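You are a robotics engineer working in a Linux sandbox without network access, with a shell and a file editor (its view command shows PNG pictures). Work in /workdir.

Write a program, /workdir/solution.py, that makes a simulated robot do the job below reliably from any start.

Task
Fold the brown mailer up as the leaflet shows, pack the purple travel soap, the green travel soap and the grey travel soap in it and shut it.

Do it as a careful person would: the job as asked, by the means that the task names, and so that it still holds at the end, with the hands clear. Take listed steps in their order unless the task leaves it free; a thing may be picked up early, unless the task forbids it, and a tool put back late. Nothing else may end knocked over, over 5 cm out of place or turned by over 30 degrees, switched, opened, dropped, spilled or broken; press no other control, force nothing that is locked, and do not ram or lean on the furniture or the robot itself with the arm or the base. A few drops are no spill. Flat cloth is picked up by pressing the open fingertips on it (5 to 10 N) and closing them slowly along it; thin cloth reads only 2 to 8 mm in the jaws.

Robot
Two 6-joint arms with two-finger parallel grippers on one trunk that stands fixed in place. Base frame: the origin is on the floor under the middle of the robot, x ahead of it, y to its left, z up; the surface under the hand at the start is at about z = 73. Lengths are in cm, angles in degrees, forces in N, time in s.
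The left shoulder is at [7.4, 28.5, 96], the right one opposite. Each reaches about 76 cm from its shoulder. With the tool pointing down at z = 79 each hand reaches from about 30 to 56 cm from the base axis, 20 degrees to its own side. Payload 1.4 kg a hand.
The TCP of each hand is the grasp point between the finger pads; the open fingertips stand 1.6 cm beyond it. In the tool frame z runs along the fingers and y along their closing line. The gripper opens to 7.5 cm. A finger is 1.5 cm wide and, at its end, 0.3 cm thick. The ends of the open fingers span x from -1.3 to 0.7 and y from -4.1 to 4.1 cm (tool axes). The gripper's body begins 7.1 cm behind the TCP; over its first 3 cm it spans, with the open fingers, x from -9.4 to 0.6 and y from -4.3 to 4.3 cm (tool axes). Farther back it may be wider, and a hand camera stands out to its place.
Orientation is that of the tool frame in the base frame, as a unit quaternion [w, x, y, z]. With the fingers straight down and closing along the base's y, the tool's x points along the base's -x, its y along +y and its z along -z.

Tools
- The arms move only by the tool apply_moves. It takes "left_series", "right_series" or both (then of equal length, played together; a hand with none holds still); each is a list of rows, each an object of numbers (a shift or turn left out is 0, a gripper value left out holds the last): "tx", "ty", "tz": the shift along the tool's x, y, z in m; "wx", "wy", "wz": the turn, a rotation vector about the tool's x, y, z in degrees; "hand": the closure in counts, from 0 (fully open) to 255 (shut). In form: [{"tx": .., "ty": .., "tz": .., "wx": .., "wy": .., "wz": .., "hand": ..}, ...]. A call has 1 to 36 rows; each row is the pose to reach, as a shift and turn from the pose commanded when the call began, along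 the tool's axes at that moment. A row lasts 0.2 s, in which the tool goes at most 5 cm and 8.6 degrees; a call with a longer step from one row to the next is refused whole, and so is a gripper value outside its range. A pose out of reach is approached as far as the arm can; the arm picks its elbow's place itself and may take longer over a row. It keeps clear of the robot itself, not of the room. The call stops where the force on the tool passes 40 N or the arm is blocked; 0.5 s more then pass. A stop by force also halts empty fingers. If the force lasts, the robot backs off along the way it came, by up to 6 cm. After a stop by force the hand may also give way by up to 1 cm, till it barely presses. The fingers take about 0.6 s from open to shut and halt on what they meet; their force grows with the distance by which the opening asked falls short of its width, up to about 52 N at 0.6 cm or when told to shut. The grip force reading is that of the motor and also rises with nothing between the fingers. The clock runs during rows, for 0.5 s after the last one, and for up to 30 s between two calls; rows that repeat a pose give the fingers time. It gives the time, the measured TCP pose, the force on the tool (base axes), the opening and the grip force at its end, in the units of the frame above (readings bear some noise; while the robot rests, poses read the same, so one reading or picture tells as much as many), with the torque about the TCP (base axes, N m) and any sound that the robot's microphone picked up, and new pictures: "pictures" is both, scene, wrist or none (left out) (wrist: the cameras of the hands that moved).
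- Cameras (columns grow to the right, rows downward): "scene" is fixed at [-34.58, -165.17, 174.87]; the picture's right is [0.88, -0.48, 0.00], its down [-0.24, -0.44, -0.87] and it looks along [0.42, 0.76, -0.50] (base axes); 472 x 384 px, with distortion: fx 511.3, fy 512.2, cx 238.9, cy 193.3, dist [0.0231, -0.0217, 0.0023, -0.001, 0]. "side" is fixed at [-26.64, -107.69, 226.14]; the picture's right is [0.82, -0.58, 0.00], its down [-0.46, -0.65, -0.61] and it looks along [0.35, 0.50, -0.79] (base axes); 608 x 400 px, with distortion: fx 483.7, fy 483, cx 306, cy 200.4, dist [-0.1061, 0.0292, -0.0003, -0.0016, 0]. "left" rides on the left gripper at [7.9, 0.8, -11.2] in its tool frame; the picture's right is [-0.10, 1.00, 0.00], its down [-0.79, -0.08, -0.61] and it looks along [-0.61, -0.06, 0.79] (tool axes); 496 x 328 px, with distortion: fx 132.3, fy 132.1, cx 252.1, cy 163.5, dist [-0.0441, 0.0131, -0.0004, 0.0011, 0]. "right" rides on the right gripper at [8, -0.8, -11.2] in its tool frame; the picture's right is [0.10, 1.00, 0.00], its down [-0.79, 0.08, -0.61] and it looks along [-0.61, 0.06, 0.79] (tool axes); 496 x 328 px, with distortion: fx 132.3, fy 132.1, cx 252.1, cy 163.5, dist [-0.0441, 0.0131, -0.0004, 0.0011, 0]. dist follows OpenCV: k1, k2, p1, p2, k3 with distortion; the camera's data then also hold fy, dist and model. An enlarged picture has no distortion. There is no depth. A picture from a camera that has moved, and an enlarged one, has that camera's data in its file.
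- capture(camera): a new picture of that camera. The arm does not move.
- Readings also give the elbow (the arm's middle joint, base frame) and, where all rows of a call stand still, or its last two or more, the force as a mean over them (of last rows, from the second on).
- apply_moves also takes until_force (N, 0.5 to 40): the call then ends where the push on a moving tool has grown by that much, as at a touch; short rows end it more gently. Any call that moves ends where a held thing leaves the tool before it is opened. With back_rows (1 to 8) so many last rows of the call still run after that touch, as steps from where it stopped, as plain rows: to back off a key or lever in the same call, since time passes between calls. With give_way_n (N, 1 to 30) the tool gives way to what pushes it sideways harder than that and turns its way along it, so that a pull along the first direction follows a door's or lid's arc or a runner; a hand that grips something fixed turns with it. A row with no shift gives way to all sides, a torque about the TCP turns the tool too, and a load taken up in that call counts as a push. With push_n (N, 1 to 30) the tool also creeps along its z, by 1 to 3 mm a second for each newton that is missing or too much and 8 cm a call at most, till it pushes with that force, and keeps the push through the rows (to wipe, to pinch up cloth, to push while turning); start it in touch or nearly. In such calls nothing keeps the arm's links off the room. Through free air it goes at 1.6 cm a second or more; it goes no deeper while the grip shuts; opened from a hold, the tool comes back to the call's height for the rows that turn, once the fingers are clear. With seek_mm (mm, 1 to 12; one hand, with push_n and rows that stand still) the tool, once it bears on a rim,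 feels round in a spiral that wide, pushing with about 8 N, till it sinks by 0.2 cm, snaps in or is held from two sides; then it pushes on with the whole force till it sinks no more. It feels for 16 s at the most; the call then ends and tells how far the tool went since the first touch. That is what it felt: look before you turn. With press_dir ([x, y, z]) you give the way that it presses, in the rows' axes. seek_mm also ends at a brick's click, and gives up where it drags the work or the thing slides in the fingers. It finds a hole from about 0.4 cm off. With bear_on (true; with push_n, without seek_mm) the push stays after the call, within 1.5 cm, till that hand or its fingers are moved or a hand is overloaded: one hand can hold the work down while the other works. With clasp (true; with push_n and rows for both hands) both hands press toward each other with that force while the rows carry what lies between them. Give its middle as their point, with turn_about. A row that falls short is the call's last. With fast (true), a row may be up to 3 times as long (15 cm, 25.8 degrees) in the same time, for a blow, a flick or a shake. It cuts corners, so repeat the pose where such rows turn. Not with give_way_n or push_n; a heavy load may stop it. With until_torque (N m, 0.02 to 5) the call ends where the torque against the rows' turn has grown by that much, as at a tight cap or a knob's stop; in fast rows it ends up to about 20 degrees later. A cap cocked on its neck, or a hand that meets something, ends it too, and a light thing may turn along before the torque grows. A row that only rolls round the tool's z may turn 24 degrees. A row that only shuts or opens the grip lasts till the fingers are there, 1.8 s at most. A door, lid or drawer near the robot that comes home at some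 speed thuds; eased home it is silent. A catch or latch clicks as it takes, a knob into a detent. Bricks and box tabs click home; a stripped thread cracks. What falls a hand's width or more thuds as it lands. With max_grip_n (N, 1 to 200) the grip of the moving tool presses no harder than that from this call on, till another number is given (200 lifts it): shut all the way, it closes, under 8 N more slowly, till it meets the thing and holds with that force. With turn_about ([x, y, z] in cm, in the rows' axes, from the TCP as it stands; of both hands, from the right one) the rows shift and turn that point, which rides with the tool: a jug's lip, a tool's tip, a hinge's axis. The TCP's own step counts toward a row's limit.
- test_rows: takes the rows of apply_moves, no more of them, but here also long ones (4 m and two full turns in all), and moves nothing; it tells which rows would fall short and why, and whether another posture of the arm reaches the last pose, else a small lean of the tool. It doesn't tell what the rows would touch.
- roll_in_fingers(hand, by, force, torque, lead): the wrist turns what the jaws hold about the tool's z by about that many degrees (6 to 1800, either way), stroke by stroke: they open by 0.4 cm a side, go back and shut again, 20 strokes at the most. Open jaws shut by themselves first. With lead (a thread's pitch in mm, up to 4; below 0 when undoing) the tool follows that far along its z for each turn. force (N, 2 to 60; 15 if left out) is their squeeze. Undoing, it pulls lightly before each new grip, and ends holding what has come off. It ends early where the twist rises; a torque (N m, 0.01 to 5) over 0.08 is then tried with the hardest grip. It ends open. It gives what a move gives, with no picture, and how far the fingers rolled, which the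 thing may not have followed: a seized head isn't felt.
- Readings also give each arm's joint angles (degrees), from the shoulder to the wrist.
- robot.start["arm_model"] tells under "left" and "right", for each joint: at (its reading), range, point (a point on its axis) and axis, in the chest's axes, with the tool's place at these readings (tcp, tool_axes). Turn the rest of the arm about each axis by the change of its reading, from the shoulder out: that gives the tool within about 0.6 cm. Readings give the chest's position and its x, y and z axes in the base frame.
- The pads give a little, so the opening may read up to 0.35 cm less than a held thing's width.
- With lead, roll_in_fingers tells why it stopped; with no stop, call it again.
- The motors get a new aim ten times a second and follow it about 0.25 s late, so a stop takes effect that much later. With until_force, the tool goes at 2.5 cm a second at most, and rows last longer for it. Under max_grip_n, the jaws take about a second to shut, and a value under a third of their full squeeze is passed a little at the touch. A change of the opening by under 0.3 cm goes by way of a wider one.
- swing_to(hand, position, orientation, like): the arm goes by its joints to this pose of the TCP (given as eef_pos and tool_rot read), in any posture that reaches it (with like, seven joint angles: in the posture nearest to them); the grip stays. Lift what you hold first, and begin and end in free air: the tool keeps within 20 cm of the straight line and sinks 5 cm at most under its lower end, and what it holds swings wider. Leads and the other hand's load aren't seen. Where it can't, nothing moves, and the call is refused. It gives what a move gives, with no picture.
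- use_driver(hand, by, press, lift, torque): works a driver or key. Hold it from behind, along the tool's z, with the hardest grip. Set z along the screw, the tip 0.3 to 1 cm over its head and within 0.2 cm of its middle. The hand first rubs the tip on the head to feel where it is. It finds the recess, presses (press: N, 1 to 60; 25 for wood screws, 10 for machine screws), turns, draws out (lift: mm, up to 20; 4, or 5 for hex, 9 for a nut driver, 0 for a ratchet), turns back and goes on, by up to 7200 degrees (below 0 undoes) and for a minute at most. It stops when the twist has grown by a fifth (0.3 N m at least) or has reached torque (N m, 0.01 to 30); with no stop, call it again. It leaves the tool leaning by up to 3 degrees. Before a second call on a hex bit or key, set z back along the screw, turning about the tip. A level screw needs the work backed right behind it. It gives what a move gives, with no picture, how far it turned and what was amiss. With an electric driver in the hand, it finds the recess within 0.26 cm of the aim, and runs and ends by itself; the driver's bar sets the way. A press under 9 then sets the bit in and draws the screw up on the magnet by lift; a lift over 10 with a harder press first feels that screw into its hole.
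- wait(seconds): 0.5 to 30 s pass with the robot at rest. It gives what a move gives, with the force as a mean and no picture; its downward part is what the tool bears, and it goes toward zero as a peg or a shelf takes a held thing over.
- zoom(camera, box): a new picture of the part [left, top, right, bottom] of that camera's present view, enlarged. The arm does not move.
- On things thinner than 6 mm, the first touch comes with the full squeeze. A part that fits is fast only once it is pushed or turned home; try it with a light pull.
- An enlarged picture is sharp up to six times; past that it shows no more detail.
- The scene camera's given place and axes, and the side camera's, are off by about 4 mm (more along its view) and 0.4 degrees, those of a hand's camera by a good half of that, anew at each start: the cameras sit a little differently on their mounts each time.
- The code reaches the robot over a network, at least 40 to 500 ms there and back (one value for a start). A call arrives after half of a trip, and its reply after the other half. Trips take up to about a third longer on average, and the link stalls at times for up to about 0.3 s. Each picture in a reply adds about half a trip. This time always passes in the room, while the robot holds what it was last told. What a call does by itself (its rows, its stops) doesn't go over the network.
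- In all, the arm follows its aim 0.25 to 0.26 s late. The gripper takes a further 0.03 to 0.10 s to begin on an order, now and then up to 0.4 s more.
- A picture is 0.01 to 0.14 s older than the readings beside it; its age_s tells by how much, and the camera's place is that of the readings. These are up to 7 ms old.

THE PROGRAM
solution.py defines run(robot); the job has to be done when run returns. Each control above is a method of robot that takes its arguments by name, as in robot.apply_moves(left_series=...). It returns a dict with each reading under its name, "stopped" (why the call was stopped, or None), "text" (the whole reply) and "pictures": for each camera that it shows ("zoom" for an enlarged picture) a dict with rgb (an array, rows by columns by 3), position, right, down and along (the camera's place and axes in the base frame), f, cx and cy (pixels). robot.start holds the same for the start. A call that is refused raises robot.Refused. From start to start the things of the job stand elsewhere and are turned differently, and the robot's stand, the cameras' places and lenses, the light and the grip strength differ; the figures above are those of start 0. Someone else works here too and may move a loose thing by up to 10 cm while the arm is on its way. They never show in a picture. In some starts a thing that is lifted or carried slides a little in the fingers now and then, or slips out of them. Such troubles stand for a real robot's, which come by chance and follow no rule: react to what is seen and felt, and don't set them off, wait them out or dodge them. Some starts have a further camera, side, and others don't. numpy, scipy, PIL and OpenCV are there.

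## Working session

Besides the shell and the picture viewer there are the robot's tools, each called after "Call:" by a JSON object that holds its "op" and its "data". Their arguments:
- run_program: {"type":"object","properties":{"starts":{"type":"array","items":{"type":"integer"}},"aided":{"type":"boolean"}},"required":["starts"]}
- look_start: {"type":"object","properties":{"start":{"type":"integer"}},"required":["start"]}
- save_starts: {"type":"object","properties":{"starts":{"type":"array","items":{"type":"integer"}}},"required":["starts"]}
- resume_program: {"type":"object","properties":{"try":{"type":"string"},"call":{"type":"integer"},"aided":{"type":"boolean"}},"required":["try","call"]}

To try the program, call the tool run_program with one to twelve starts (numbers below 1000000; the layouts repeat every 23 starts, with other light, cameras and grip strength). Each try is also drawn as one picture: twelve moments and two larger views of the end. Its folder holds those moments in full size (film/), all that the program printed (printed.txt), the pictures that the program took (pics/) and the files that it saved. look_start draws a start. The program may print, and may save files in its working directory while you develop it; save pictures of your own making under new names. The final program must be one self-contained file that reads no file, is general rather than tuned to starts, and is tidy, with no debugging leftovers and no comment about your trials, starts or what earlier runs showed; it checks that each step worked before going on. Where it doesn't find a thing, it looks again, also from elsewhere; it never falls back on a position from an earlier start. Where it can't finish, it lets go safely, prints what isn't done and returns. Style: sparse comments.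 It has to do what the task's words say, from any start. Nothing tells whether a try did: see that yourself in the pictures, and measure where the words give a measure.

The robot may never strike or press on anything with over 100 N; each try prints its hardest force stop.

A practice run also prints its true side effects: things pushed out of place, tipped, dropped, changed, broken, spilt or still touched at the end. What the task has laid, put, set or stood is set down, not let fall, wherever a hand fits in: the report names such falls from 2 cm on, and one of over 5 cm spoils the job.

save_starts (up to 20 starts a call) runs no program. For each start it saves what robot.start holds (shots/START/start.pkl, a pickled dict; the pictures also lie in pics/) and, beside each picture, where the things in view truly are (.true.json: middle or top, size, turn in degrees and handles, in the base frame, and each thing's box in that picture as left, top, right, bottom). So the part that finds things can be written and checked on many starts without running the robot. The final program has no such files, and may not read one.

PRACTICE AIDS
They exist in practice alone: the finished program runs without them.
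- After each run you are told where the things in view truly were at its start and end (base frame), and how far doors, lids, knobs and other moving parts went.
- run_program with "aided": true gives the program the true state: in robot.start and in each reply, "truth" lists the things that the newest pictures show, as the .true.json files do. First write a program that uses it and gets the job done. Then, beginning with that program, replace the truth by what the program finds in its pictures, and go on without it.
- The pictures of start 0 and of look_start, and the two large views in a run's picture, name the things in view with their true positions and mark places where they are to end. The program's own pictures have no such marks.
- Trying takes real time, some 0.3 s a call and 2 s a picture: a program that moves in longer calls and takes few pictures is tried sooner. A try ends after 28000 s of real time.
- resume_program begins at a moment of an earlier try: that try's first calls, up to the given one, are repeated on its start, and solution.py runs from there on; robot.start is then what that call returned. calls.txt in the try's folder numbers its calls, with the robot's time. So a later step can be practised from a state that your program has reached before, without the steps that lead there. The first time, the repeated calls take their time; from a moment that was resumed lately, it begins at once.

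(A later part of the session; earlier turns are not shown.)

```bash
cd /workdir; for d in runs/093_start21 runs/097_start0 runs/098_start12; do echo $d; paste <(stat -c '%Y %n' $d/*.pkl | sort | awk '{if(NR==1)t=$1; n=split($2,a,"/"); print $1-t, a[n]}') <(grep '== next' $d/log.txt | cut -d' ' -f4,6) | tr '\n' ';'; echo; awk '{print $2}' $d/calls.txt | sort | uniq -c | tr '\n' ' '; echo; done; sed -n 56,100p runs/098_start12/calls.txt | cut -c1-60 | paste - - ; uptime
```

```text
runs/093_start21
0 survey.pkl	0 0.0;22 lay_out.pkl	11 15.7;291 start_front.pkl	143 255.4;353 raise_back.pkl	179 322.4;433 raise_front.pkl	213 405.8;531 ears_left.pkl	256 497.5;616 ears_right.pkl	290 559.5;693 outer_right.pkl	319 613.7;733 outer_left.pkl	336 644.3;789 lock_sides.pkl	362 690.1;911 pack_soaps.pkl	419 795.1;989 fold_wings.pkl	474 912.5;1208 fold_tuck.pkl	569 1081.8;1226 shut.pkl	581 1103.5;
      1 1.9       1 100.0       1 100.4       1 1000.3       1 1003.6       1 1004.0       1 1007.0       1 1007.2       1 1007.6       1 1008.0       1 1010.6       1 1014.3       1 1017.2       1 1017.6       1 1019.9       1 1020.1       1 1021.9       1 1028.7       1 1029.0       1 103.2       1 1032.9       1 1033.2       1 1036.2       1 1036.4       1 1036.9       1 1037.3       1 1039.9       1 1043.6       1 1046.8       1 1047.1       1 1049.9       1 1050.3       1 1052.0       1 1058.8       1 1059.2       1 106.9       1 1063.0       1 1063.3       1 1066.3       1 1066.6       1 1067.0       1 1067.4       1 1068.9       1 107.2       1 107.6       1 1070.0       1 1072.2       1 1073.2       1 1074.4       1 1076.5       1 1078.2       1 108.0       1 1081.8       1 1082.1       1 1082.5       1 1082.9       1 1088.6       1 1090.0       1 1091.3       1 1094.0       1 1097.8       1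 11.5       1 1100.4       1 1101.7       1 1103.5       1 1103.7       1 1104.2       1 1104.6       1 1106.2       1 1109.6       1 1110.8       1 1113.8       1 1114.0       1 1117.0       1 1117.3       1 1119.2       1 1119.5       1 1121.5       1 1121.9       1 1123.2       1 1123.5       1 1125.9       1 1126.3       1 1128.0       1 1128.3       1 113.0       1 1132.2       1 1134.6       1 1134.9       1 1136.9       1 1142.9       1 1148.7       1 1148.9       1 1149.3       1 1149.7       1 1156.9       1 1160.1       1 1160.4       1 1163.4       1 1163.7       1 1165.6       1 1165.9       1 1168.0       1 1168.3       1 1169.7       1 1170.1       1 1172.4       1 1172.7       1 1174.4       1 1174.7       1 1178.8       1 1181.2       1 1181.5       1 1183.5       1 1189.3       1 1195.0       1 1195.4       1 1195.8       1 1196.3       1 120.1       1 1203.4       1 1205.7       1 1206.0       1 1208.8       1 1209.2       1 121.5       1 1211.2       1 1211.5       1 1213.5       1 1213.8       1 1215.1       1 1215.4       1 1217.5       1 1217.8       1 1219.6       1 1219.9       1 1223.9       1 1226.2       1 1226.5       1 1228.5       1 123.0       1 1234.0       1 1239.8       1 1240.0       1 1240.5       1 1240.9       1 1242.7       1 1243.9       1 1246.1       1 1247.1       1 1249.3       1 1250.9       1 1252.6       1 1252.8       1 1253.2       1 1253.6       1 1259.6       1 126.8       1 1262.8       1 1263.0       1 1265.9       1 1266.1       1 1268.1       1 1268.3       1 127.1       1 127.5       1 1270.4       1 1270.6       1 1272.0       1 1272.3       1 1274.5       1 1274.8       1 1276.8       1 1277.1       1 128.0       1 1281.0       1 1283.6       1 1283.9       1 1285.8       1 1291.1       1 1296.9       1 1297.1       1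 1297.6       1 1298.0       1 1304.7       1 1307.9       1 1308.2       1 131.3       1 1310.9       1 1311.3       1 1313.3       1 1313.5       1 1315.7       1 1315.9       1 1317.3       1 1317.6       1 1319.7       1 1320.0       1 1322.4       1 1326.9       1 1327.1       1 1328.2       1 133.3       1 133.6       1 1330.5       1 1331.5       1 1333.7       1 1334.7       1 1336.3       1 1337.3       1 134.0       1 134.5       1 1341.9       1 1342.2       1 1342.8       1 1343.2       1 1345.0       1 1345.4       1 1345.8       1 1346.2       1 1348.8       1 1349.9       1 1352.1       1 1353.1       1 1355.3       1 1357.0       1 1358.6       1 1358.9       1 1359.4       1 1359.8       1 1361.7       1 139.2       1 143.9       1 145.2       1 146.6       1 15.7       1 150.0       1 150.3       1 150.7       1 151.1       1 151.9       1 152.4       1 152.8       1 153.2       1 157.9       1 159.2       1 159.4       1 159.9       1 16.0       1 16.4       1 160.3       1 165.0       1 168.5       1 169.9       1 171.4       1 174.8       1 175.1       1 175.5       1 175.9       1 178.2       1 179.3       1 179.6       1 180.1       1 180.6       1 185.2       1 187.8       1 189.2       1 190.7       1 192.1       1 195.5       1 195.8       1 196.2       1 196.6       1 198.8       1 199.8       1 20.2       1 200.1       1 200.4       1 200.9       1 205.5       1 207.7       1 209.1       1 210.5       1 211.9       1 215.1       1 215.5       1 215.9       1 216.3       1 218.2       1 219.2       1 219.5       1 219.9       1 22.3       1 220.3       1 224.9       1 226.7       1 228.1       1 231.4       1 231.7       1 232.2       1 232.6       1 234.6       1 235.6       1 235.9       1 236.3       1 236.7       1 241.6       1 243.0       1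 244.4       1 247.7       1 247.9       1 248.4       1 248.8       1 251.8       1 255.4       1 255.6       1 256.0       1 256.6       1 26.1       1 26.4       1 261.5       1 262.7       1 267.8       1 269.1       1 269.4       1 269.8       1 271.1       1 272.2       1 273.2       1 274.2       1 278.7       1 279.7       1 28.5       1 280.7       1 286.5       1 288.6       1 290.0       1 291.1       1 292.0       1 297.8       1 300.0       1 303.0       1 304.0       1 305.5       1 306.7       1 308.1       1 309.3       1 310.5       1 314.3       1 316.9       1 318.7       1 32.5       1 32.8       1 320.6       1 322.4       1 322.7       1 323.1       1 323.6       1 325.2       1 326.9       1 333.6       1 335.0       1 340.4       1 342.0       1 346.6       1 350.4       1 353.6       1 357.0       1 358.4       1 36.8       1 363.6       1 365.6       1 366.8       1 367.8       1 368.8       1 369.8       1 371.0       1 372.3       1 373.5       1 374.7       1 375.9       1 376.9       1 377.9       1 378.8       1 379.8       1 392.6       1 396.4       1 399.6       1 402.4       1 405.8       1 406.1       1 406.5       1 406.9       1 408.5       1 417.0       1 418.4       1 423.6       1 429.1       1 43.0       1 430.7       1 431.7       1 432.9       1 434.1       1 435.2       1 436.4       1 437.7       1 439.4       1 44.4       1 442.0       1 443.4       1 446.4       1 446.7       1 447.1       1 447.6       1 450.5       1 451.9       1 456.2       1 457.1       1 458.8       1 459.8       1 461.1       1 462.2       1 463.4       1 464.7       1 466.0       1 467.2       1 468.3       1 469.2       1 47.6       1 47.9       1 470.2       1 471.3       1 484.1       1 488.0       1 489.8       1 492.6       1 497.5       1 497.8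       1 498.2       1 498.6       1 5.6       1 5.9       1 501.1       1 502.5       1 503.8       1 505.4       1 506.5       1 508.2       1 512.8       1 513.1       1 513.6       1 514.0       1 518.4       1 520.2       1 523.8       1 527.6       1 53.6       1 53.9       1 530.1       1 531.7       1 532.0       1 532.4       1 532.8       1 536.7       1 538.5       1 542.6       1 546.3       1 548.6       1 550.2       1 550.6       1 551.0       1 551.4       1 553.8       1 555.6       1 559.5       1 559.8       1 560.2       1 560.6       1 561.5       1 566.9       1 568.3       1 57.3       1 570.0       1 571.5       1 573.3       1 575.5       1 575.7       1 576.1       1 576.5       1 578.2       1 582.0       1 583.8       1 587.3       1 591.1       1 593.5       1 595.0       1 595.3       1 595.7       1 596.1       1 6.3       1 6.8       1 600.6       1 602.4       1 606.0       1 609.9       1 612.1       1 613.7       1 614.0       1 614.4       1 614.8       1 616.3       1 620.0       1 622.2       1 624.2       1 626.9       1 630.5       1 632.9       1 634.3       1 634.6       1 635.0       1 635.4       1 638.3       1 640.4       1 644.3       1 644.6       1 645.2       1 645.8       1 646.5       1 65.3       1 654.5       1 656.1       1 657.8       1 659.2       1 66.6       1 661.0       1 663.3       1 663.5       1 664.0       1 664.4       1 666.0       1 670.1       1 672.4       1 674.4       1 677.0       1 68.0       1 680.6       1 683.0       1 684.4       1 684.8       1 685.1       1 685.5       1 688.0       1 690.1       1 690.4       1 690.9       1 691.3       1 692.0       1 696.0       1 697.2       1 699.7       1 7.2       1 700.9       1 702.3       1 702.6       1 703.0       1 703.4       1 705.1       1 71.2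       1 71.6       1 710.7       1 713.3       1 715.0       1 716.0       1 718.3       1 720.6       1 721.8       1 723.0       1 725.0       1 725.3       1 725.7       1 726.2       1 730.7       1 731.9       1 733.5       1 735.0       1 736.8       1 74.8       1 740.0       1 741.2       1 744.4       1 745.8       1 747.0       1 748.7       1 748.9       1 749.3       1 749.8       1 751.4       1 759.3       1 764.9       1 767.7       1 769.0       1 770.5       1 771.7       1 773.4       1 774.8       1 777.9       1 779.0       1 78.6       1 78.8       1 782.0       1 783.2       1 785.0       1 787.1       1 789.2       1 79.2       1 79.6       1 791.2       1 795.1       1 795.4       1 795.8       1 796.2       1 798.2       1 803.3       1 804.6       1 805.0       1 807.1       1 809.5       1 810.8       1 818.1       1 821.6       1 822.6       1 823.6       1 825.8       1 827.0       1 828.6       1 830.0       1 836.4       1 836.7       1 841.3       1 844.8       1 846.1       1 849.4       1 849.7       1 85.7       1 851.7       1 853.0       1 853.4       1 855.5       1 857.9       1 859.1       1 864.3       1 867.8       1 868.8       1 869.8       1 871.8       1 873.0       1 874.6       1 879.4       1 883.0       1 884.2       1 884.5       1 886.6       1 889.2       1 890.4       1 897.5       1 898.7       1 899.8       1 900.7       1 901.8       1 903.6       1 904.8       1 906.1       1 907.1       1 912.5       1 912.8       1 913.2       1 913.6       1 914.4       1 915.9       1 919.8       1 921.4       1 922.9       1 924.7       1 927.1       1 927.3       1 927.8       1 928.2       1 93.0       1 930.0       1 933.5       1 936.5       1 936.8       1 939.1       1 939.5       1 94.4       1 941.0       1 947.8       1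 948.1       1 95.8       1 952.0       1 952.3       1 955.3       1 955.6       1 956.0       1 956.4       1 959.0       1 960.9       1 964.8       1 965.1       1 965.5       1 966.0       1 967.5       1 972.3       1 973.9       1 975.4       1 977.2       1 979.4       1 979.7       1 980.1       1 980.5       1 982.0       1 985.5       1 988.6       1 989.0       1 99.2       1 99.6       1 991.3       1 991.5       1 993.1       1 999.9 
runs/097_start0
0 survey.pkl	0 0.0;31 lay_out.pkl	11 15.3;160 start_front.pkl	56 107.9;257 raise_back.pkl	94 168.7;379 raise_front.pkl	128 248.9;483 ears_left.pkl	171 331.8;
      1 1.9       1 100.1       1 100.3       1 100.6       1 104.1       1 107.9       1 108.0       1 108.3       1 108.8       1 11.2       1 112.8       1 114.1       1 118.7       1 120.0       1 120.1       1 120.4       1 121.6       1 122.4       1 123.3       1 124.2       1 127.3       1 128.2       1 129.0       1 134.7       1 136.2       1 137.4       1 138.4       1 139.3       1 145.0       1 147.8       1 148.0       1 15.3       1 15.5       1 15.7       1 150.7       1 150.9       1 151.9       1 153.2       1 154.3       1 155.4       1 156.4       1 157.5       1 161.2       1 161.4       1 164.1       1 165.8       1 167.2       1 168.7       1 168.9       1 169.1       1 169.3       1 172.0       1 178.8       1 180.1       1 186.4       1 187.9       1 192.3       1 196.0       1 199.1       1 20.4       1 202.4       1 203.7       1 208.7       1 210.8       1 211.7       1 212.5       1 213.5       1 214.4       1 215.6       1 216.8       1 217.9       1 219.0       1 22.4       1 220.2       1 221.1       1 222.1       1 222.9       1 223.8       1 236.5       1 240.2       1 243.2       1 245.9       1 248.9       1 249.1       1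 249.4       1 249.6       1 251.0       1 259.9       1 261.1       1 262.4       1 266.7       1 271.2       1 272.5       1 273.4       1 274.4       1 275.8       1 276.9       1 278.0       1 279.1       1 280.7       1 283.2       1 284.5       1 287.2       1 287.3       1 287.6       1 287.8       1 29.4       1 29.5       1 290.4       1 291.6       1 294.9       1 296.1       1 297.6       1 298.5       1 299.6       1 300.6       1 301.7       1 302.8       1 304.0       1 305.3       1 306.2       1 307.0       1 307.9       1 32.7       1 320.6       1 323.7       1 325.4       1 327.8       1 331.8       1 331.9       1 332.2       1 332.4       1 334.8       1 39.0       1 40.3       1 43.0       1 43.2       1 47.5       1 47.7       1 51.6       1 55.5       1 56.8       1 59.9       1 6.1       1 6.3       1 6.5       1 6.8       1 60.1       1 61.9       1 64.2       1 68.6       1 68.7       1 69.0       1 69.2       1 7.0       1 73.4       1 79.1       1 80.3       1 83.5       1 83.6       1 83.9       1 84.1       1 87.2       1 88.7       1 88.9       1 89.2       1 89.4       1 93.4       1 95.9       1 97.2       1 99.9 
runs/098_start12
0 survey.pkl	0 0.0;28 lay_out.pkl	10 15.3;157 start_front.pkl	60 116.4;244 raise_back.pkl	96 178.8;352 raise_front.pkl	133 262.4;430 ears_left.pkl	176 351.5;
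      1 100.3       1 101.6       1 103.0       1 104.3       1 107.7       1 107.9       1 108.2       1 108.5       1 11.2       1 112.4       1 116.4       1 116.6       1 116.9       1 117.4       1 121.8       1 123.1       1 128.1       1 129.4       1 129.6       1 129.9       1 131.2       1 132.1       1 136.0       1 136.9       1 137.9       1 143.6       1 145.4       1 146.9       1 147.8       1 148.7       1 15.3       1 15.6       1 15.9       1 154.4       1 156.5       1 156.8       1 159.8       1 160.0       1 161.1       1 162.4       1 163.8       1 164.9       1 166.1       1 167.2       1 170.9       1 171.2       1 173.8       1 175.6       1 177.3       1 178.8       1 179.0       1 179.3       1 179.6       1 182.4       1 189.4       1 19.1       1 190.7       1 196.8       1 198.3       1 2.3       1 203.8       1 207.6       1 21.0       1 210.8       1 214.2       1 215.5       1 220.8       1 222.8       1 223.9       1 225.1       1 226.2       1 227.4       1 228.5       1 229.6       1 230.7       1 231.9       1 233.0       1 233.9       1 234.9       1 235.9       1 237.1       1 24.2       1 24.4       1 249.8       1 253.6       1 256.7       1 259.4       1 262.4       1 262.6       1 262.9       1 263.3       1 265.0       1 265.4       1 265.7       1 268.3       1 27.9       1 277.2       1 278.1       1 279.4       1 284.1       1 288.6       1 290.1       1 291.1       1 292.2       1 293.3       1 294.5       1 295.6       1 296.7       1 298.4       1 30.0       1 301.0       1 302.3       1 305.2       1 305.4       1 305.7       1 306.1       1 308.9       1 310.3       1 314.0       1 314.9       1 316.4       1 317.5       1 318.6       1 319.7       1 32.9       1 320.9       1 322.0       1 323.1       1 324.2       1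 325.2       1 326.1       1 327.0       1 33.1       1 339.8       1 343.3       1 345.0       1 347.5       1 35.0       1 351.5       1 351.7       1 352.1       1 352.4       1 355.3       1 38.5       1 38.7       1 42.4       1 46.9       1 48.2       1 51.0       1 51.2       1 56.3       1 6.1       1 6.3       1 6.6       1 62.9       1 63.1       1 63.4       1 63.7       1 67.5       1 7.0       1 73.7       1 75.6       1 77.0       1 78.3       1 79.8       1 83.8       1 84.0       1 84.3       1 84.6       1 87.1       1 90.1       1 90.3       1 90.7       1 91.0       1 95.4       1 98.4 
56 112.4 s apply_moves	57 116.4 s apply_moves
58 116.6 s capture	59 116.9 s capture
60 117.4 s zoom	61 121.8 s apply_moves
62 123.1 s apply_moves	63 128.1 s apply_moves
64 129.4 s apply_moves	65 129.6 s zoom
66 129.9 s zoom	67 131.2 s apply_moves
68 132.1 s apply_moves	69 136.0 s apply_moves
70 136.9 s apply_moves	71 137.9 s apply_moves
72 143.6 s apply_moves	73 145.4 s apply_moves
74 146.9 s apply_moves	75 147.8 s apply_moves
76 148.7 s apply_moves	77 154.4 s apply_moves
78 156.5 s apply_moves	79 156.8 s zoom
80 159.8 s apply_moves	81 160.0 s zoom
82 161.1 s apply_moves	83 162.4 s apply_moves
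84 163.8 s apply_moves	85 164.9 s apply_moves
86 166.1 s apply_moves	87 167.2 s apply_moves
88 170.9 s wait	89 171.2 s zoom
90 173.8 s apply_moves	91 175.6 s apply_moves
92 177.3 s apply_moves	93 178.8 s apply_moves
94 179.0 s zoom	95 179.3 s zoom
96 179.6 s zoom	97 182.4 s apply_moves
98 189.4 s apply_moves	99 190.7 s apply_moves
100 196.8 s apply_moves	
 04:15:38 up 11:35,  0 users,  load average: 0.51, 0.26, 0.26
```

```bash
cd /workdir; ls; wc -l src/*.py; cat solution.py; cat src/x_lab.py
```

```text
006_start11.cal
006_start9.cal
b.txt
brief.sh
cal.py
cal2.py
cal3.py
data.py
design.py
dry.py
dry2.py
dry2b.py
ed.py
fitk.py
g1.py
g10.py
g2.py
g3.py
g4.py
g5.py
g6.py
g7.py
g8.py
g9.py
lay.py
logs.sh
montage.py
opt.py
pics
runs
shots
show.sh
solution.py
src
src_078
src_092
start0
t_cmd.py
t_ear.py
t_ik.py
t_near.py
t_over.py
t_ph1.py
t_pry.py
t_ridge.py
t_route.py
t_scan.py
t_sight.py
tab.py
tab2.py
tools.py
v.png
v2.png
v3.png
   173 src/a_core.py
    75 src/b_model.py
    53 src/c_shape.py
    63 src/c_vis0.py
   310 src/d_sight.py
    68 src/d_table.py
   269 src/e_motion.py
   246 src/e_slide.py
   306 src/f_fold.py
   208 src/g_lid.py
   232 src/h_job.py
    49 src/x_dev.py
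    96 src/x_lab.py
    38 src/x_pry.py
  2186 total
import sys
sys.path.insert(0,'/workdir/src')
from x_lab import *
def run(robot):
    LOUD.update(keep=True,stop=True)
    play(robot,until='ears_left',loud=['start_front'])
import pickle,json,os,traceback
from h_job import *
from x_dev import say,true_angles,true_base,SHORT
from c_vis0 import true_box
DRY=os.environ.get('DRY')
class Counted:
    def __init__(s,robot,n=0): s.r=robot;s.n=n;s.start=robot.start;s.Refused=robot.Refused;s.truth={};s.base=None;s.soaps=[];s.last=robot.start
    def __getattr__(s,k):
        f=getattr(s.r,k)
        def g(**kw):
            s.n+=1;r=f(**kw)
            extra=[l for l in r['text'].split('\n') if l and not l.startswith(('t:','stops so far','left_','right_','chest','head pan','left joints allow','right joints allow'))]
            if k!='zoom' and k!='capture' and (extra or r['stopped']): say('   !',s.n,k,' | '.join(extra) or r['stopped'])
            s.last=r
            if k!='zoom' and k!='capture':
                with open('forces.txt','a') as o: print(s.n,k,r['t'],*[(h[0],r[h+'_ft_force'],r[h+'_gripper_width'],r[h+'_grip_force'],np.round(r[h+'_joint angles']).astype(int).tolist()) for h in SIDES],file=o)
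            if r.get('truth'):
                s.truth.update(true_angles(r));s.base=true_base(r) or s.base
                s.soaps=[t for t in r['truth'] if t['name']=='travel soap'] or s.soaps
            return r
        return g
def save(job,name):
    r=job.robot;job.robot=None
    pickle.dump((r.n,job),open(name+'.pkl','wb'));job.robot=r
    say('== next',name,r.n,'t',job.reply['t'])
def restore(robot,path):
    n,job=pickle.load(open('/workdir/runs/'+path+'.pkl','rb'));job.robot=Counted(robot,n);job.__class__=Job;job.clicks=0
    if DRY: robot.T=dict(job.command);robot.w=dict(job.opening);job.reply=robot.reply()
    return job
def write(job,v,tag):
    os.makedirs('snaps',exist_ok=True)
    im=v.picture['rgb'].copy();cv2.putText(im,'%d %s'%(job.robot.n,tag),(4,18),0,0.6,(255,255,0),1,cv2.LINE_AA)
    cv2.imwrite('snaps/%04d.png'%job.robot.n,im[...,::-1])
def snap(job,tag,cam=None,at=(0,3,4),size=50,keys=None):
    r=job.robot;r.truth={};r.base=None
    P=apply(job.sight.box,np.array(at)+np.array([[1,0,0],[-1,0,0],[0,1,0],[0,-1,0],[0,0,.6],[0,0,-.3]])*size*0.4)
    if cam is None:
        def seen(n):
            L=copy(job.lenses[n]);L.spheres=np.vstack([job.spheres(s) for s in SIDES]);return L.clear(spread(job.sight.frames(),*PATCHES)).mean()
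        cam=max(job.fixed,key=seen)
    v=job.picture(cam,P)
    if v is not None: write(job,v,tag)
    b=r.base
    say('#',r.n,tag,b and (b[0][:2],b[1],b[2]),{k:round(v) for k,v in r.truth.items() if abs(v)>1.5 and (not keys or k in keys)})
def tipinfo(job,side,tip=TIP):
    B=job.sight.box
    return 'tip',apply(inv(B)@job.where(side),tip).round(2),'F',(B[:3,:3].T@job.arms[side].exerted(job.command[side],job.reading(side),tip)).round(1),'w',job.width(side)
CAM=dict(at=(0,3,4),size=46);LOUD=dict(mark=True,note=True)
def _mark(job,tag,side=None,tip=TIP):
    if LOUD['mark']:
        snap(job,tag,**CAM)
        if side: say('     ',*tipinfo(job,side,tip))
Rig.mark=Folder.mark=_mark
Rig.note=Folder.note=lambda j,*a: LOUD['note'] and say('     ',*a)
def closeup(job,side,tag,tip,size=9,keys=None):
    r=job.robot;r.truth={}
    v=job.picture(side,apply(job.where(side),np.array(tip)+np.array([[1,0,0],[-1,0,0],[0,1,0],[0,-1,0]])*size*0.2));write(job,v,tag)
    say('#',r.n,tag,{k:round(v) for k,v in r.truth.items() if abs(v)>0.6 and (not keys or k in keys)},*tipinfo(job,side,tip),job.reply[side+'_grip_force'])
Folder.closeup=lambda j,*a,**k: LOUD.get('close') and closeup(j,*a,**k)
_look=Rig.look
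def look(job,slide=1.0,doubts={},*a,**k):
    if DRY: return None
    r=job.robot;r.truth={};r.base=None;n=r.n
    f=_look(job,slide,doubts,*a,**k);S=job.sight;b=r.base
    say('  look',n,S.box[:2,3].round(1),round(heading(S.box)),'true',b and (b[0][:2],b[1]),'%.2f'%f.share,' '.join('%s %d/%s'%(k,round(S.angles[k]),round(r.truth[k]) if k in r.truth else '?') for k in HINGES if doubts.get(k,0)>=10 or abs(S.angles[k]-r.truth.get(k,S.angles[k]))>5 or k in ('front','back')))
    if os.environ.get('KEEP') or LOUD.get('keep'):
        os.makedirs('looks',exist_ok=True);pickle.dump(([(v.name,v.picture,v.reading,v.spheres,v.tint) for v,_ in f.jitters],job.before,slide,doubts,dict(r.truth),b),open('looks/%04d.pkl'%n,'wb'))
    return f
def look2(job,*a,**k):
    import copy as C;job.before=C.deepcopy(job.sight)
    try: return look(job,*a,**k)
    finally: job.before=None
Rig.look=look2
_las=Mover.look_at_soap
def las(job,side,kind):
    if DRY: return 0
    d=_las(job,side,kind);F=job.soaps[kind];t=min(job.robot.soaps,key=lambda t:np.linalg.norm(F[:3,3]-t['centre']),default=None)
    say('  soap',job.robot.n,kind,'off %.1f'%d,F[:2,3].round(1),round(heading(F)),'true',t and (t['centre'],t['yaw']));return d
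Mover.look_at_soap=las
def _report(j,name,e):
    say('TROUBLE',name,j.robot.n,e,[f.name for f in traceback.extract_tb(e.__traceback__)][1:]);snap(j,'trouble',**CAM)
    if LOUD.get('stop'): raise e
Job.report=_report
def play(robot,path=None,until=None,first=None,loud=()):
    j=restore(robot,path) if path else Job(Counted(robot))
    if not hasattr(j,'packed'): j.packed=[];j.gripped=None
    names=list(Job.STEPS);first=first or (path.split('/')[1] if path else names[0])
    for name in names[names.index(first):]:
        save(j,name)
        if name==until: break
        LOUD.update(mark=name in loud,note=name in loud)
        try: j.perform(name)
        except Trouble as e: say('GIVEN UP');break
        if not LOUD['mark']: snap(j,name,keys=['-'] if name!='shut' else None,**CAM)
    else: say('DONE',j.robot.n,j.reply['t'])
    return j
```

```bash
cd /workdir; cat src/a_core.py src/b_model.py src/c_shape.py
```

```text
import re
from copy import copy
from functools import lru_cache
from types import SimpleNamespace
import numpy as np
import cv2
from scipy.spatial.transform import Rotation as Rot
from scipy.ndimage import gaussian_filter, map_coordinates
from scipy.spatial.distance import cdist

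SIDES = ('left', 'right')
UP = np.array([0.0, 0.0, 1.0])
TABLE = 73.0
JOINT_STIFFNESS = np.array([80.0, 80, 80, 10, 10, 10])
MOST_GIVE = 10.5, 18.0
JOINT_FRICTION = np.array([0.3, 0.55, 0.5, 0.06, 0.06, 0.06])


def unit(v):
    v = np.asarray(v, float)
    return v / np.linalg.norm(v)


def cross(a, b):
    return np.array([a[1] * b[2] - a[2] * b[1], a[2] * b[0] - a[0] * b[2], a[0] * b[1] - a[1] * b[0]], float)


def rot(axis, deg):
    return cv2.Rodrigues(unit(axis) * np.radians(deg))[0]


def pose(p=(0, 0, 0), R=np.eye(3)):
    T = np.eye(4)
    T[:3, :3] = R
    T[:3, 3] = p
    return T


def inv(T):
    return pose(-T[:3, :3].T @ T[:3, 3], T[:3, :3].T)


def apply(T, pts):
    return np.asarray(pts, float) @ T[:3, :3].T + T[:3, 3]


def rotvec(R):
    return Rot.from_matrix(R).as_rotvec(degrees=True)


def turn(point, axis, deg):
    R = rot(axis, deg)
    return pose(np.asarray(point, float) - R @ np.asarray(point, float), R)


def blend(A, B, s):
    R = A[:3, :3] @ Rot.from_rotvec(s * rotvec(A[:3, :3].T @ B[:3, :3]), degrees=True).as_matrix()
    return pose(A[:3, 3] + s * (B[:3, 3] - A[:3, 3]), R)


def gap(A, B):
    return np.linalg.norm(A[:3, 3] - B[:3, 3]), np.linalg.norm(rotvec(A[:3, :3].T @ B[:3, :3]))


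def axes(z, x):
    z = unit(z)
    x = unit(np.asarray(x, float) - z * np.dot(x, z))
    return np.column_stack([x, cross(z, x), z])


def read_pose(reply, side):
    w, x, y, z = reply[side + '_tool_rot']
    return pose(reply[side + '_eef_pos'], Rot.from_quat([x, y, z, w]).as_matrix())


class Arm:
    """Closed-form kinematics of one arm, from the model that the robot reports."""

    def __init__(self, start, side):
        m = start['arm_model'][side]
        chest = pose(start['chest position'], np.array(start['chest axes']).T)
        pts = apply(chest, m['point'])
        ax = np.array(m['axis']) @ chest[:3, :3].T
        tool = chest @ pose(m['tcp'], np.array(m['tool_axes']).T)
        q = m['at']
        self.base = np.array([pts[0][0], pts[0][1], pts[1][2]])
        self.offset = np.linalg.norm((pts[1] - pts[0])[:2])
        self.upper = np.linalg.norm(pts[3] - pts[1])
        self.fore = np.linalg.norm(pts[4] - pts[3])
        wrist = pts[5] + unit(ax[5]) * np.dot(pts[6] - pts[5], unit(ax[5]))
        self.link = np.linalg.norm(wrist - pts[4])
        self.wrist = apply(inv(tool), wrist)
        f = pts[4] - pts[3]
        self.crank = q[1] + q[3] - np.degrees(np.arctan2(np.linalg.norm(f[:2]), f[2]))
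        self.range = np.array([m['range'][i] for i in (0, 1, 3, 4, 5, 6)])
        self.usual = np.array([-30 * np.sign(self.base[1]), 35, 90, 35, 90, 0])

    def solve(self, T):
        """Joint angles, the margin to the nearest limit (degrees), and the joints' places."""
        w = apply(T, self.wrist)
        d = w - self.base
        yaw = np.arctan2(d[1], d[0])
        out = np.array([np.cos(yaw), np.sin(yaw), 0.0])
        lat = np.array([-out[1], out[0], 0.0])
        z = T[:3, 2]
        side = np.degrees(np.arcsin(np.clip(z @ lat, -1, 1)))
        pitch = np.arctan2(z @ out, z[2]) % (2 * np.pi)
        along = out * np.sin(pitch) + UP * np.cos(pitch)
        k = cross(lat, along)
        roll = np.degrees(np.arctan2(-T[:3, 1] @ k, T[:3, 0] @ k))
        p4 = w - self.link * along
        shoulder = self.base + self.offset * out
        r, h = (p4 - shoulder) @ out, (p4 - shoulder)[2]
        span = np.hypot(r, h)
        c = (span ** 2 - self.upper ** 2 - self.fore ** 2) / (2 * self.upper * self.fore)
        bend = np.arccos(np.clip(c, -1, 1))
        a = np.arctan2(r, h) - np.arctan2(self.fore * np.sin(bend), self.upper + self.fore * np.cos(bend))
        q2, q3 = np.degrees(a), np.degrees(bend) + self.crank
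        q = np.array([np.degrees(yaw), q2, q3, np.degrees(pitch) - q2 - q3, 90 - side, roll])
        margin = min(np.min(q - self.range[:, 0]), np.min(self.range[:, 1] - q),
                     (self.upper + self.fore - 0.5 - span) * 4)
        elbow = shoulder + self.upper * (out * np.sin(a) + UP * np.cos(a))
        return q, margin, np.array([shoulder, elbow, p4, w])

    def within(self, T):
        """T, or a pose near it that keeps off the joints' limits and the arm's full stretch."""
        q, margin, _ = self.solve(T)
        if margin > 1:
            return T
        low = self.range[:, 0] + 1
        low[2] = self.crank + 12
        return self.bent(T, np.clip(q, low, self.range[:, 1] - 1) - q)

    def screws(self, T):
        """A point on each joint's axis, and that axis, with the tool at T."""
        q, _, (shoulder, elbow, p4, w) = self.solve(T)
        a = np.radians(q[0])
        lat = np.array([-np.sin(a), np.cos(a), 0.0])
        return [(self.base, UP), (shoulder, lat), (elbow, lat), (p4, lat),
                (w, cross(lat, unit(w - p4))), (w, T[:3, 2])]

    def bent(self, T, degrees):
        """The tool's pose after the joints have turned on from T by these angles."""
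        for (p, a), d in list(zip(self.screws(T), degrees))[::-1]:
            T = turn(p, a, d) @ T
        return T

    def levers(self, T, point):
        return np.array([cross(a, apply(T, point) - p) / 100 for p, a in self.screws(T)])

    def pressing(self, T, point, force, most=MOST_GIVE):
        """The command under which the soft joints rest at T while that tool point exerts the force."""
        give = np.degrees(self.levers(T, point) @ force / JOINT_STIFFNESS)
        return self.bent(T, give / max(1, *np.divide(gap(T, self.bent(T, give)), most)))

    def stiffness(self, T, point):
        """Newtons per centimetre by which that tool point is pushed aside."""
        levers = self.levers(T, point)
        return np.linalg.inv(100 * levers.T / JOINT_STIFFNESS @ levers)

    def exerted(self, command, T, point):
        """The force that the tool point exerts, from how far the joints stand off their command."""
        torque = np.radians(self.solve(command)[0] - self.solve(T)[0]) * JOINT_STIFFNESS
        return np.linalg.lstsq(self.levers(T, point) / JOINT_FRICTION[:, None], torque / JOINT_FRICTION, rcond=None)[0]

    def error_terms(self, T):
        """How offset, sag and gear error of each joint enter its true angle."""
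        q, _, (shoulder, elbow, p4, w) = self.solve(T)
        masses = [(1.2, (shoulder + elbow) / 2), (1.0, (elbow + p4) / 2), (0.45, (p4 + w) / 2), (0.4, w),
                  (0.75, apply(T, [-4, 0, -9.5]))]
        load = [sum(m * 0.098 * cross(UP, c - p) @ a for m, c in masses[max(i - 1, 0):])
                for i, (p, a) in enumerate(self.screws(T))]
        return np.hstack([np.eye(6), np.diag(load / np.array([1, 5, 5, 1, 1, 1])), np.diag(np.radians(q - self.usual))])
from a_core import *

# The blank in its own frame: x to the right, y towards the lid, z up from the table.
CARD = 0.3
HALF_OUTLINES = {
    'base': (None, None, [(10.33, -5.4), (10.33, 5.4)]),
    'front': ('base', (0, -5.4), [(10.0, -12.68), (10.0, -5.4)]),
    'back': ('base', (0, 5.4), [(10.0, 5.4), (10.0, 12.68)]),
    'lid': ('back', (0, 12.68), [(9.22, 12.68), (9.22, 23.18)]),
    'tuck': ('lid', (0, 23.18), [(8.72, 23.18), (8.72, 27.7), (8.55, 28.55), (8.05, 29.3), (7.3, 29.8), (6.4, 29.98)]),
}
SIDE_OUTLINES = {
    'outer': ('base', 10.33, [(10.33, -5.55), (17.63, -5.55), (17.63, 5.55), (10.33, 5.55)]),
    'top': ('outer', 17.63, [(17.63, -5.2), (18.33, -5.2), (18.33, 5.2), (17.63, 5.2)]),
    'inner': ('top', 18.33, [(18.33, -5.18), (25.45, -4.9), (25.45, 4.9), (18.33, 5.18)]),
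    'ear_f': ('front', 10.0, [(10.0, -12.52), (12.5, -12.35), (14.95, -10.95), (14.95, -6.1), (14.55, -5.72), (10.0, -5.72)]),
    'ear_b': ('back', 10.0, [(10.0, 5.72), (14.55, 5.72), (14.95, 6.1), (14.95, 10.95), (12.5, 12.35), (10.0, 12.52)]),
    'wing': ('lid', 9.22, [(9.22, 13.0), (10.3, 13.2), (11.4, 13.7), (12.8, 14.7), (14.2, 16.0), (15.55, 17.5),
                           (15.55, 20.35), (9.22, 22.6)]),
}
SIGN = {'R': 1, 'L': -1}


def build_panels():
    panels = {}
    for name, (parent, pivot, half) in HALF_OUTLINES.items():
        outline = half + [(-x, y) for x, y in half[::-1]]
        panels[name] = (parent, pivot and np.array([*pivot, CARD / 2]), pivot and unit([0, pivot[1], 0]), np.array(outline))
    for s, k in SIGN.items():
        for name, (parent, x, outline) in SIDE_OUTLINES.items():
            parent = parent + s if parent in SIDE_OUTLINES else parent
            outline = np.array(outline)[::k] * [k, 1]
            panels[name + s] = (parent, np.array([k * x, 0, CARD / 2]), np.array([k, 0.0, 0]), outline)
    return panels


PANELS = build_panels()
HINGES = [n for n in PANELS if n != 'base']
FLAT = {n: 0.0 for n in HINGES}


def panel_frames(angles):
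    """For each panel, the transform from its place in the flat blank to its place when folded."""
    frames = {'base': np.eye(4)}
    for name in HINGES:
        parent, pivot, out, _ = PANELS[name]
        frames[name] = frames[parent] @ turn(pivot, np.cross(out, UP), angles[name])
    return frames


def beyond(outline, xy):
    """How far the points lie outside a convex outline."""
    e = np.roll(outline, -1, 0) - outline
    n = np.column_stack([e[:, 1], -e[:, 0]]) / np.linalg.norm(e, axis=1)[:, None]
    return np.max(xy[..., :2] @ n.T - np.sum(outline * n, 1), axis=-1)


def inside(outline, xy, margin=0.0):
    return beyond(outline, xy) < margin


def distance(outlines, xy):
    return np.min([beyond(o, xy) for o in outlines] + [np.full(xy.shape[:-1], 99.0)], 0)


def hull(points):
    return cv2.convexHull(np.array(points, np.float32)[:, :2].copy())[:, 0].astype(float)


def disc(middle, radius):
    return hull([middle[:2] + radius * np.array([np.cos(a), np.sin(a)]) for a in np.arange(16) * np.pi / 8])


def footprints(frames):
    return [hull([apply(F, [x, y, z]) for x, y in p[3] for z in (0, CARD)]) for F, p in zip(frames, PANELS.values())]
from b_model import *

SHELF = np.array([-10, -40, 80.5]), np.array([15.5, 40, 86.5])


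@lru_cache(maxsize=None)
def hand_spheres(width):
    """Spheres (x, y, z, radius) that fill the gripper, in the tool frame."""
    out = []
    for z in (1.4, 0.8, 0.1, -0.7, -1.6, -2.6, -3.8, -5.2, -6.6):
        r = np.interp(-z, [-1.6, 1.3, 5.3], [0.16, 0.38, 1.15])
        heel = np.interp(-z, [-1.6, 2.7, 4.2], [-0.45, -4.6, -9.2])
        for x in np.linspace(0.75 - r, heel + r, 2 + int((0.7 - heel - 2 * r) / (0.4 + r))):
            out += [(x, k * (width / 2 + r), z, r) for k in (1, -1)]
    out += [(x, y, -8.6, 1.4) for x in np.linspace(-8, -0.5, 5) for y in np.linspace(-2.9, 2.9, 4)]
    out += [(-4.4, 0, z, 3.0) for z in (-11, -13.5, -16, -18.5)] + [(-8, 0, -11.5, 1.6)]
    out += [(x, 0, -12, 0.9) for x in (-0.5, 1.2, 2.9, 4.6, 6.2)] + [(8.3, 0, -11.7, 2.2)]
    return np.array(out)


def arm_spheres(arm, T, width):
    """Spheres that fill the hand and its arm, in the base frame, and the margin to the joint limits."""
    _, margin, (shoulder, elbow, p4, w) = arm.solve(T)
    hand = hand_spheres(round(float(width), 1))
    lat = np.cross(UP, unit((w - arm.base) * [1, 1, 0]))
    motor = np.cross(lat, unit(w - p4))
    links = [(*(w - d * motor), 3.2) for d in (4, 7)] + [(*p4, 3.8), (*(p4 + w) / 2, 3.5)]
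    links += [(*(p4 + s * (elbow - p4)), 3.6) for s in np.linspace(0.15, 1, 6)]
    links += [(*(elbow + s * (shoulder - elbow)), 4.0) for s in (0.2, 0.4, 0.6)]
    return np.vstack([np.column_stack([apply(T, hand[:, :3]), hand[:, 3]]), links]), margin


def block_distance(spheres, low, high):
    d = np.maximum(low - spheres[:, :3], spheres[:, :3] - high)
    return np.linalg.norm(np.maximum(d, 0), axis=1) + np.minimum(d.max(1), 0) - spheres[:, 3]


def mutual_distance(a, b):
    return np.min(cdist(a[:, :3], b[:, :3]) - a[:, 3:] - b[:, 3])


def panel_distance(spheres, frame, outline):
    p = apply(inv(frame), spheres[:, :3])
    e = np.roll(outline, -1, 0) - outline
    d = p[:, None, :2] - outline
    t = np.clip(np.sum(d * e, 2) / np.sum(e * e, 1), 0, 1)
    side = np.linalg.norm(d - t[..., None] * e, axis=2).min(1) * ~inside(outline, p[:, :2])
    return np.hypot(side, p[:, 2] - CARD / 2) - CARD / 2 - spheres[:, 3]


def prism_distance(spheres, outline, height):
    aside, above = beyond(outline, spheres), spheres[:, 2] - TABLE - height
    return np.min(np.hypot(aside.clip(0), above.clip(0)) - spheres[:, 3])
```

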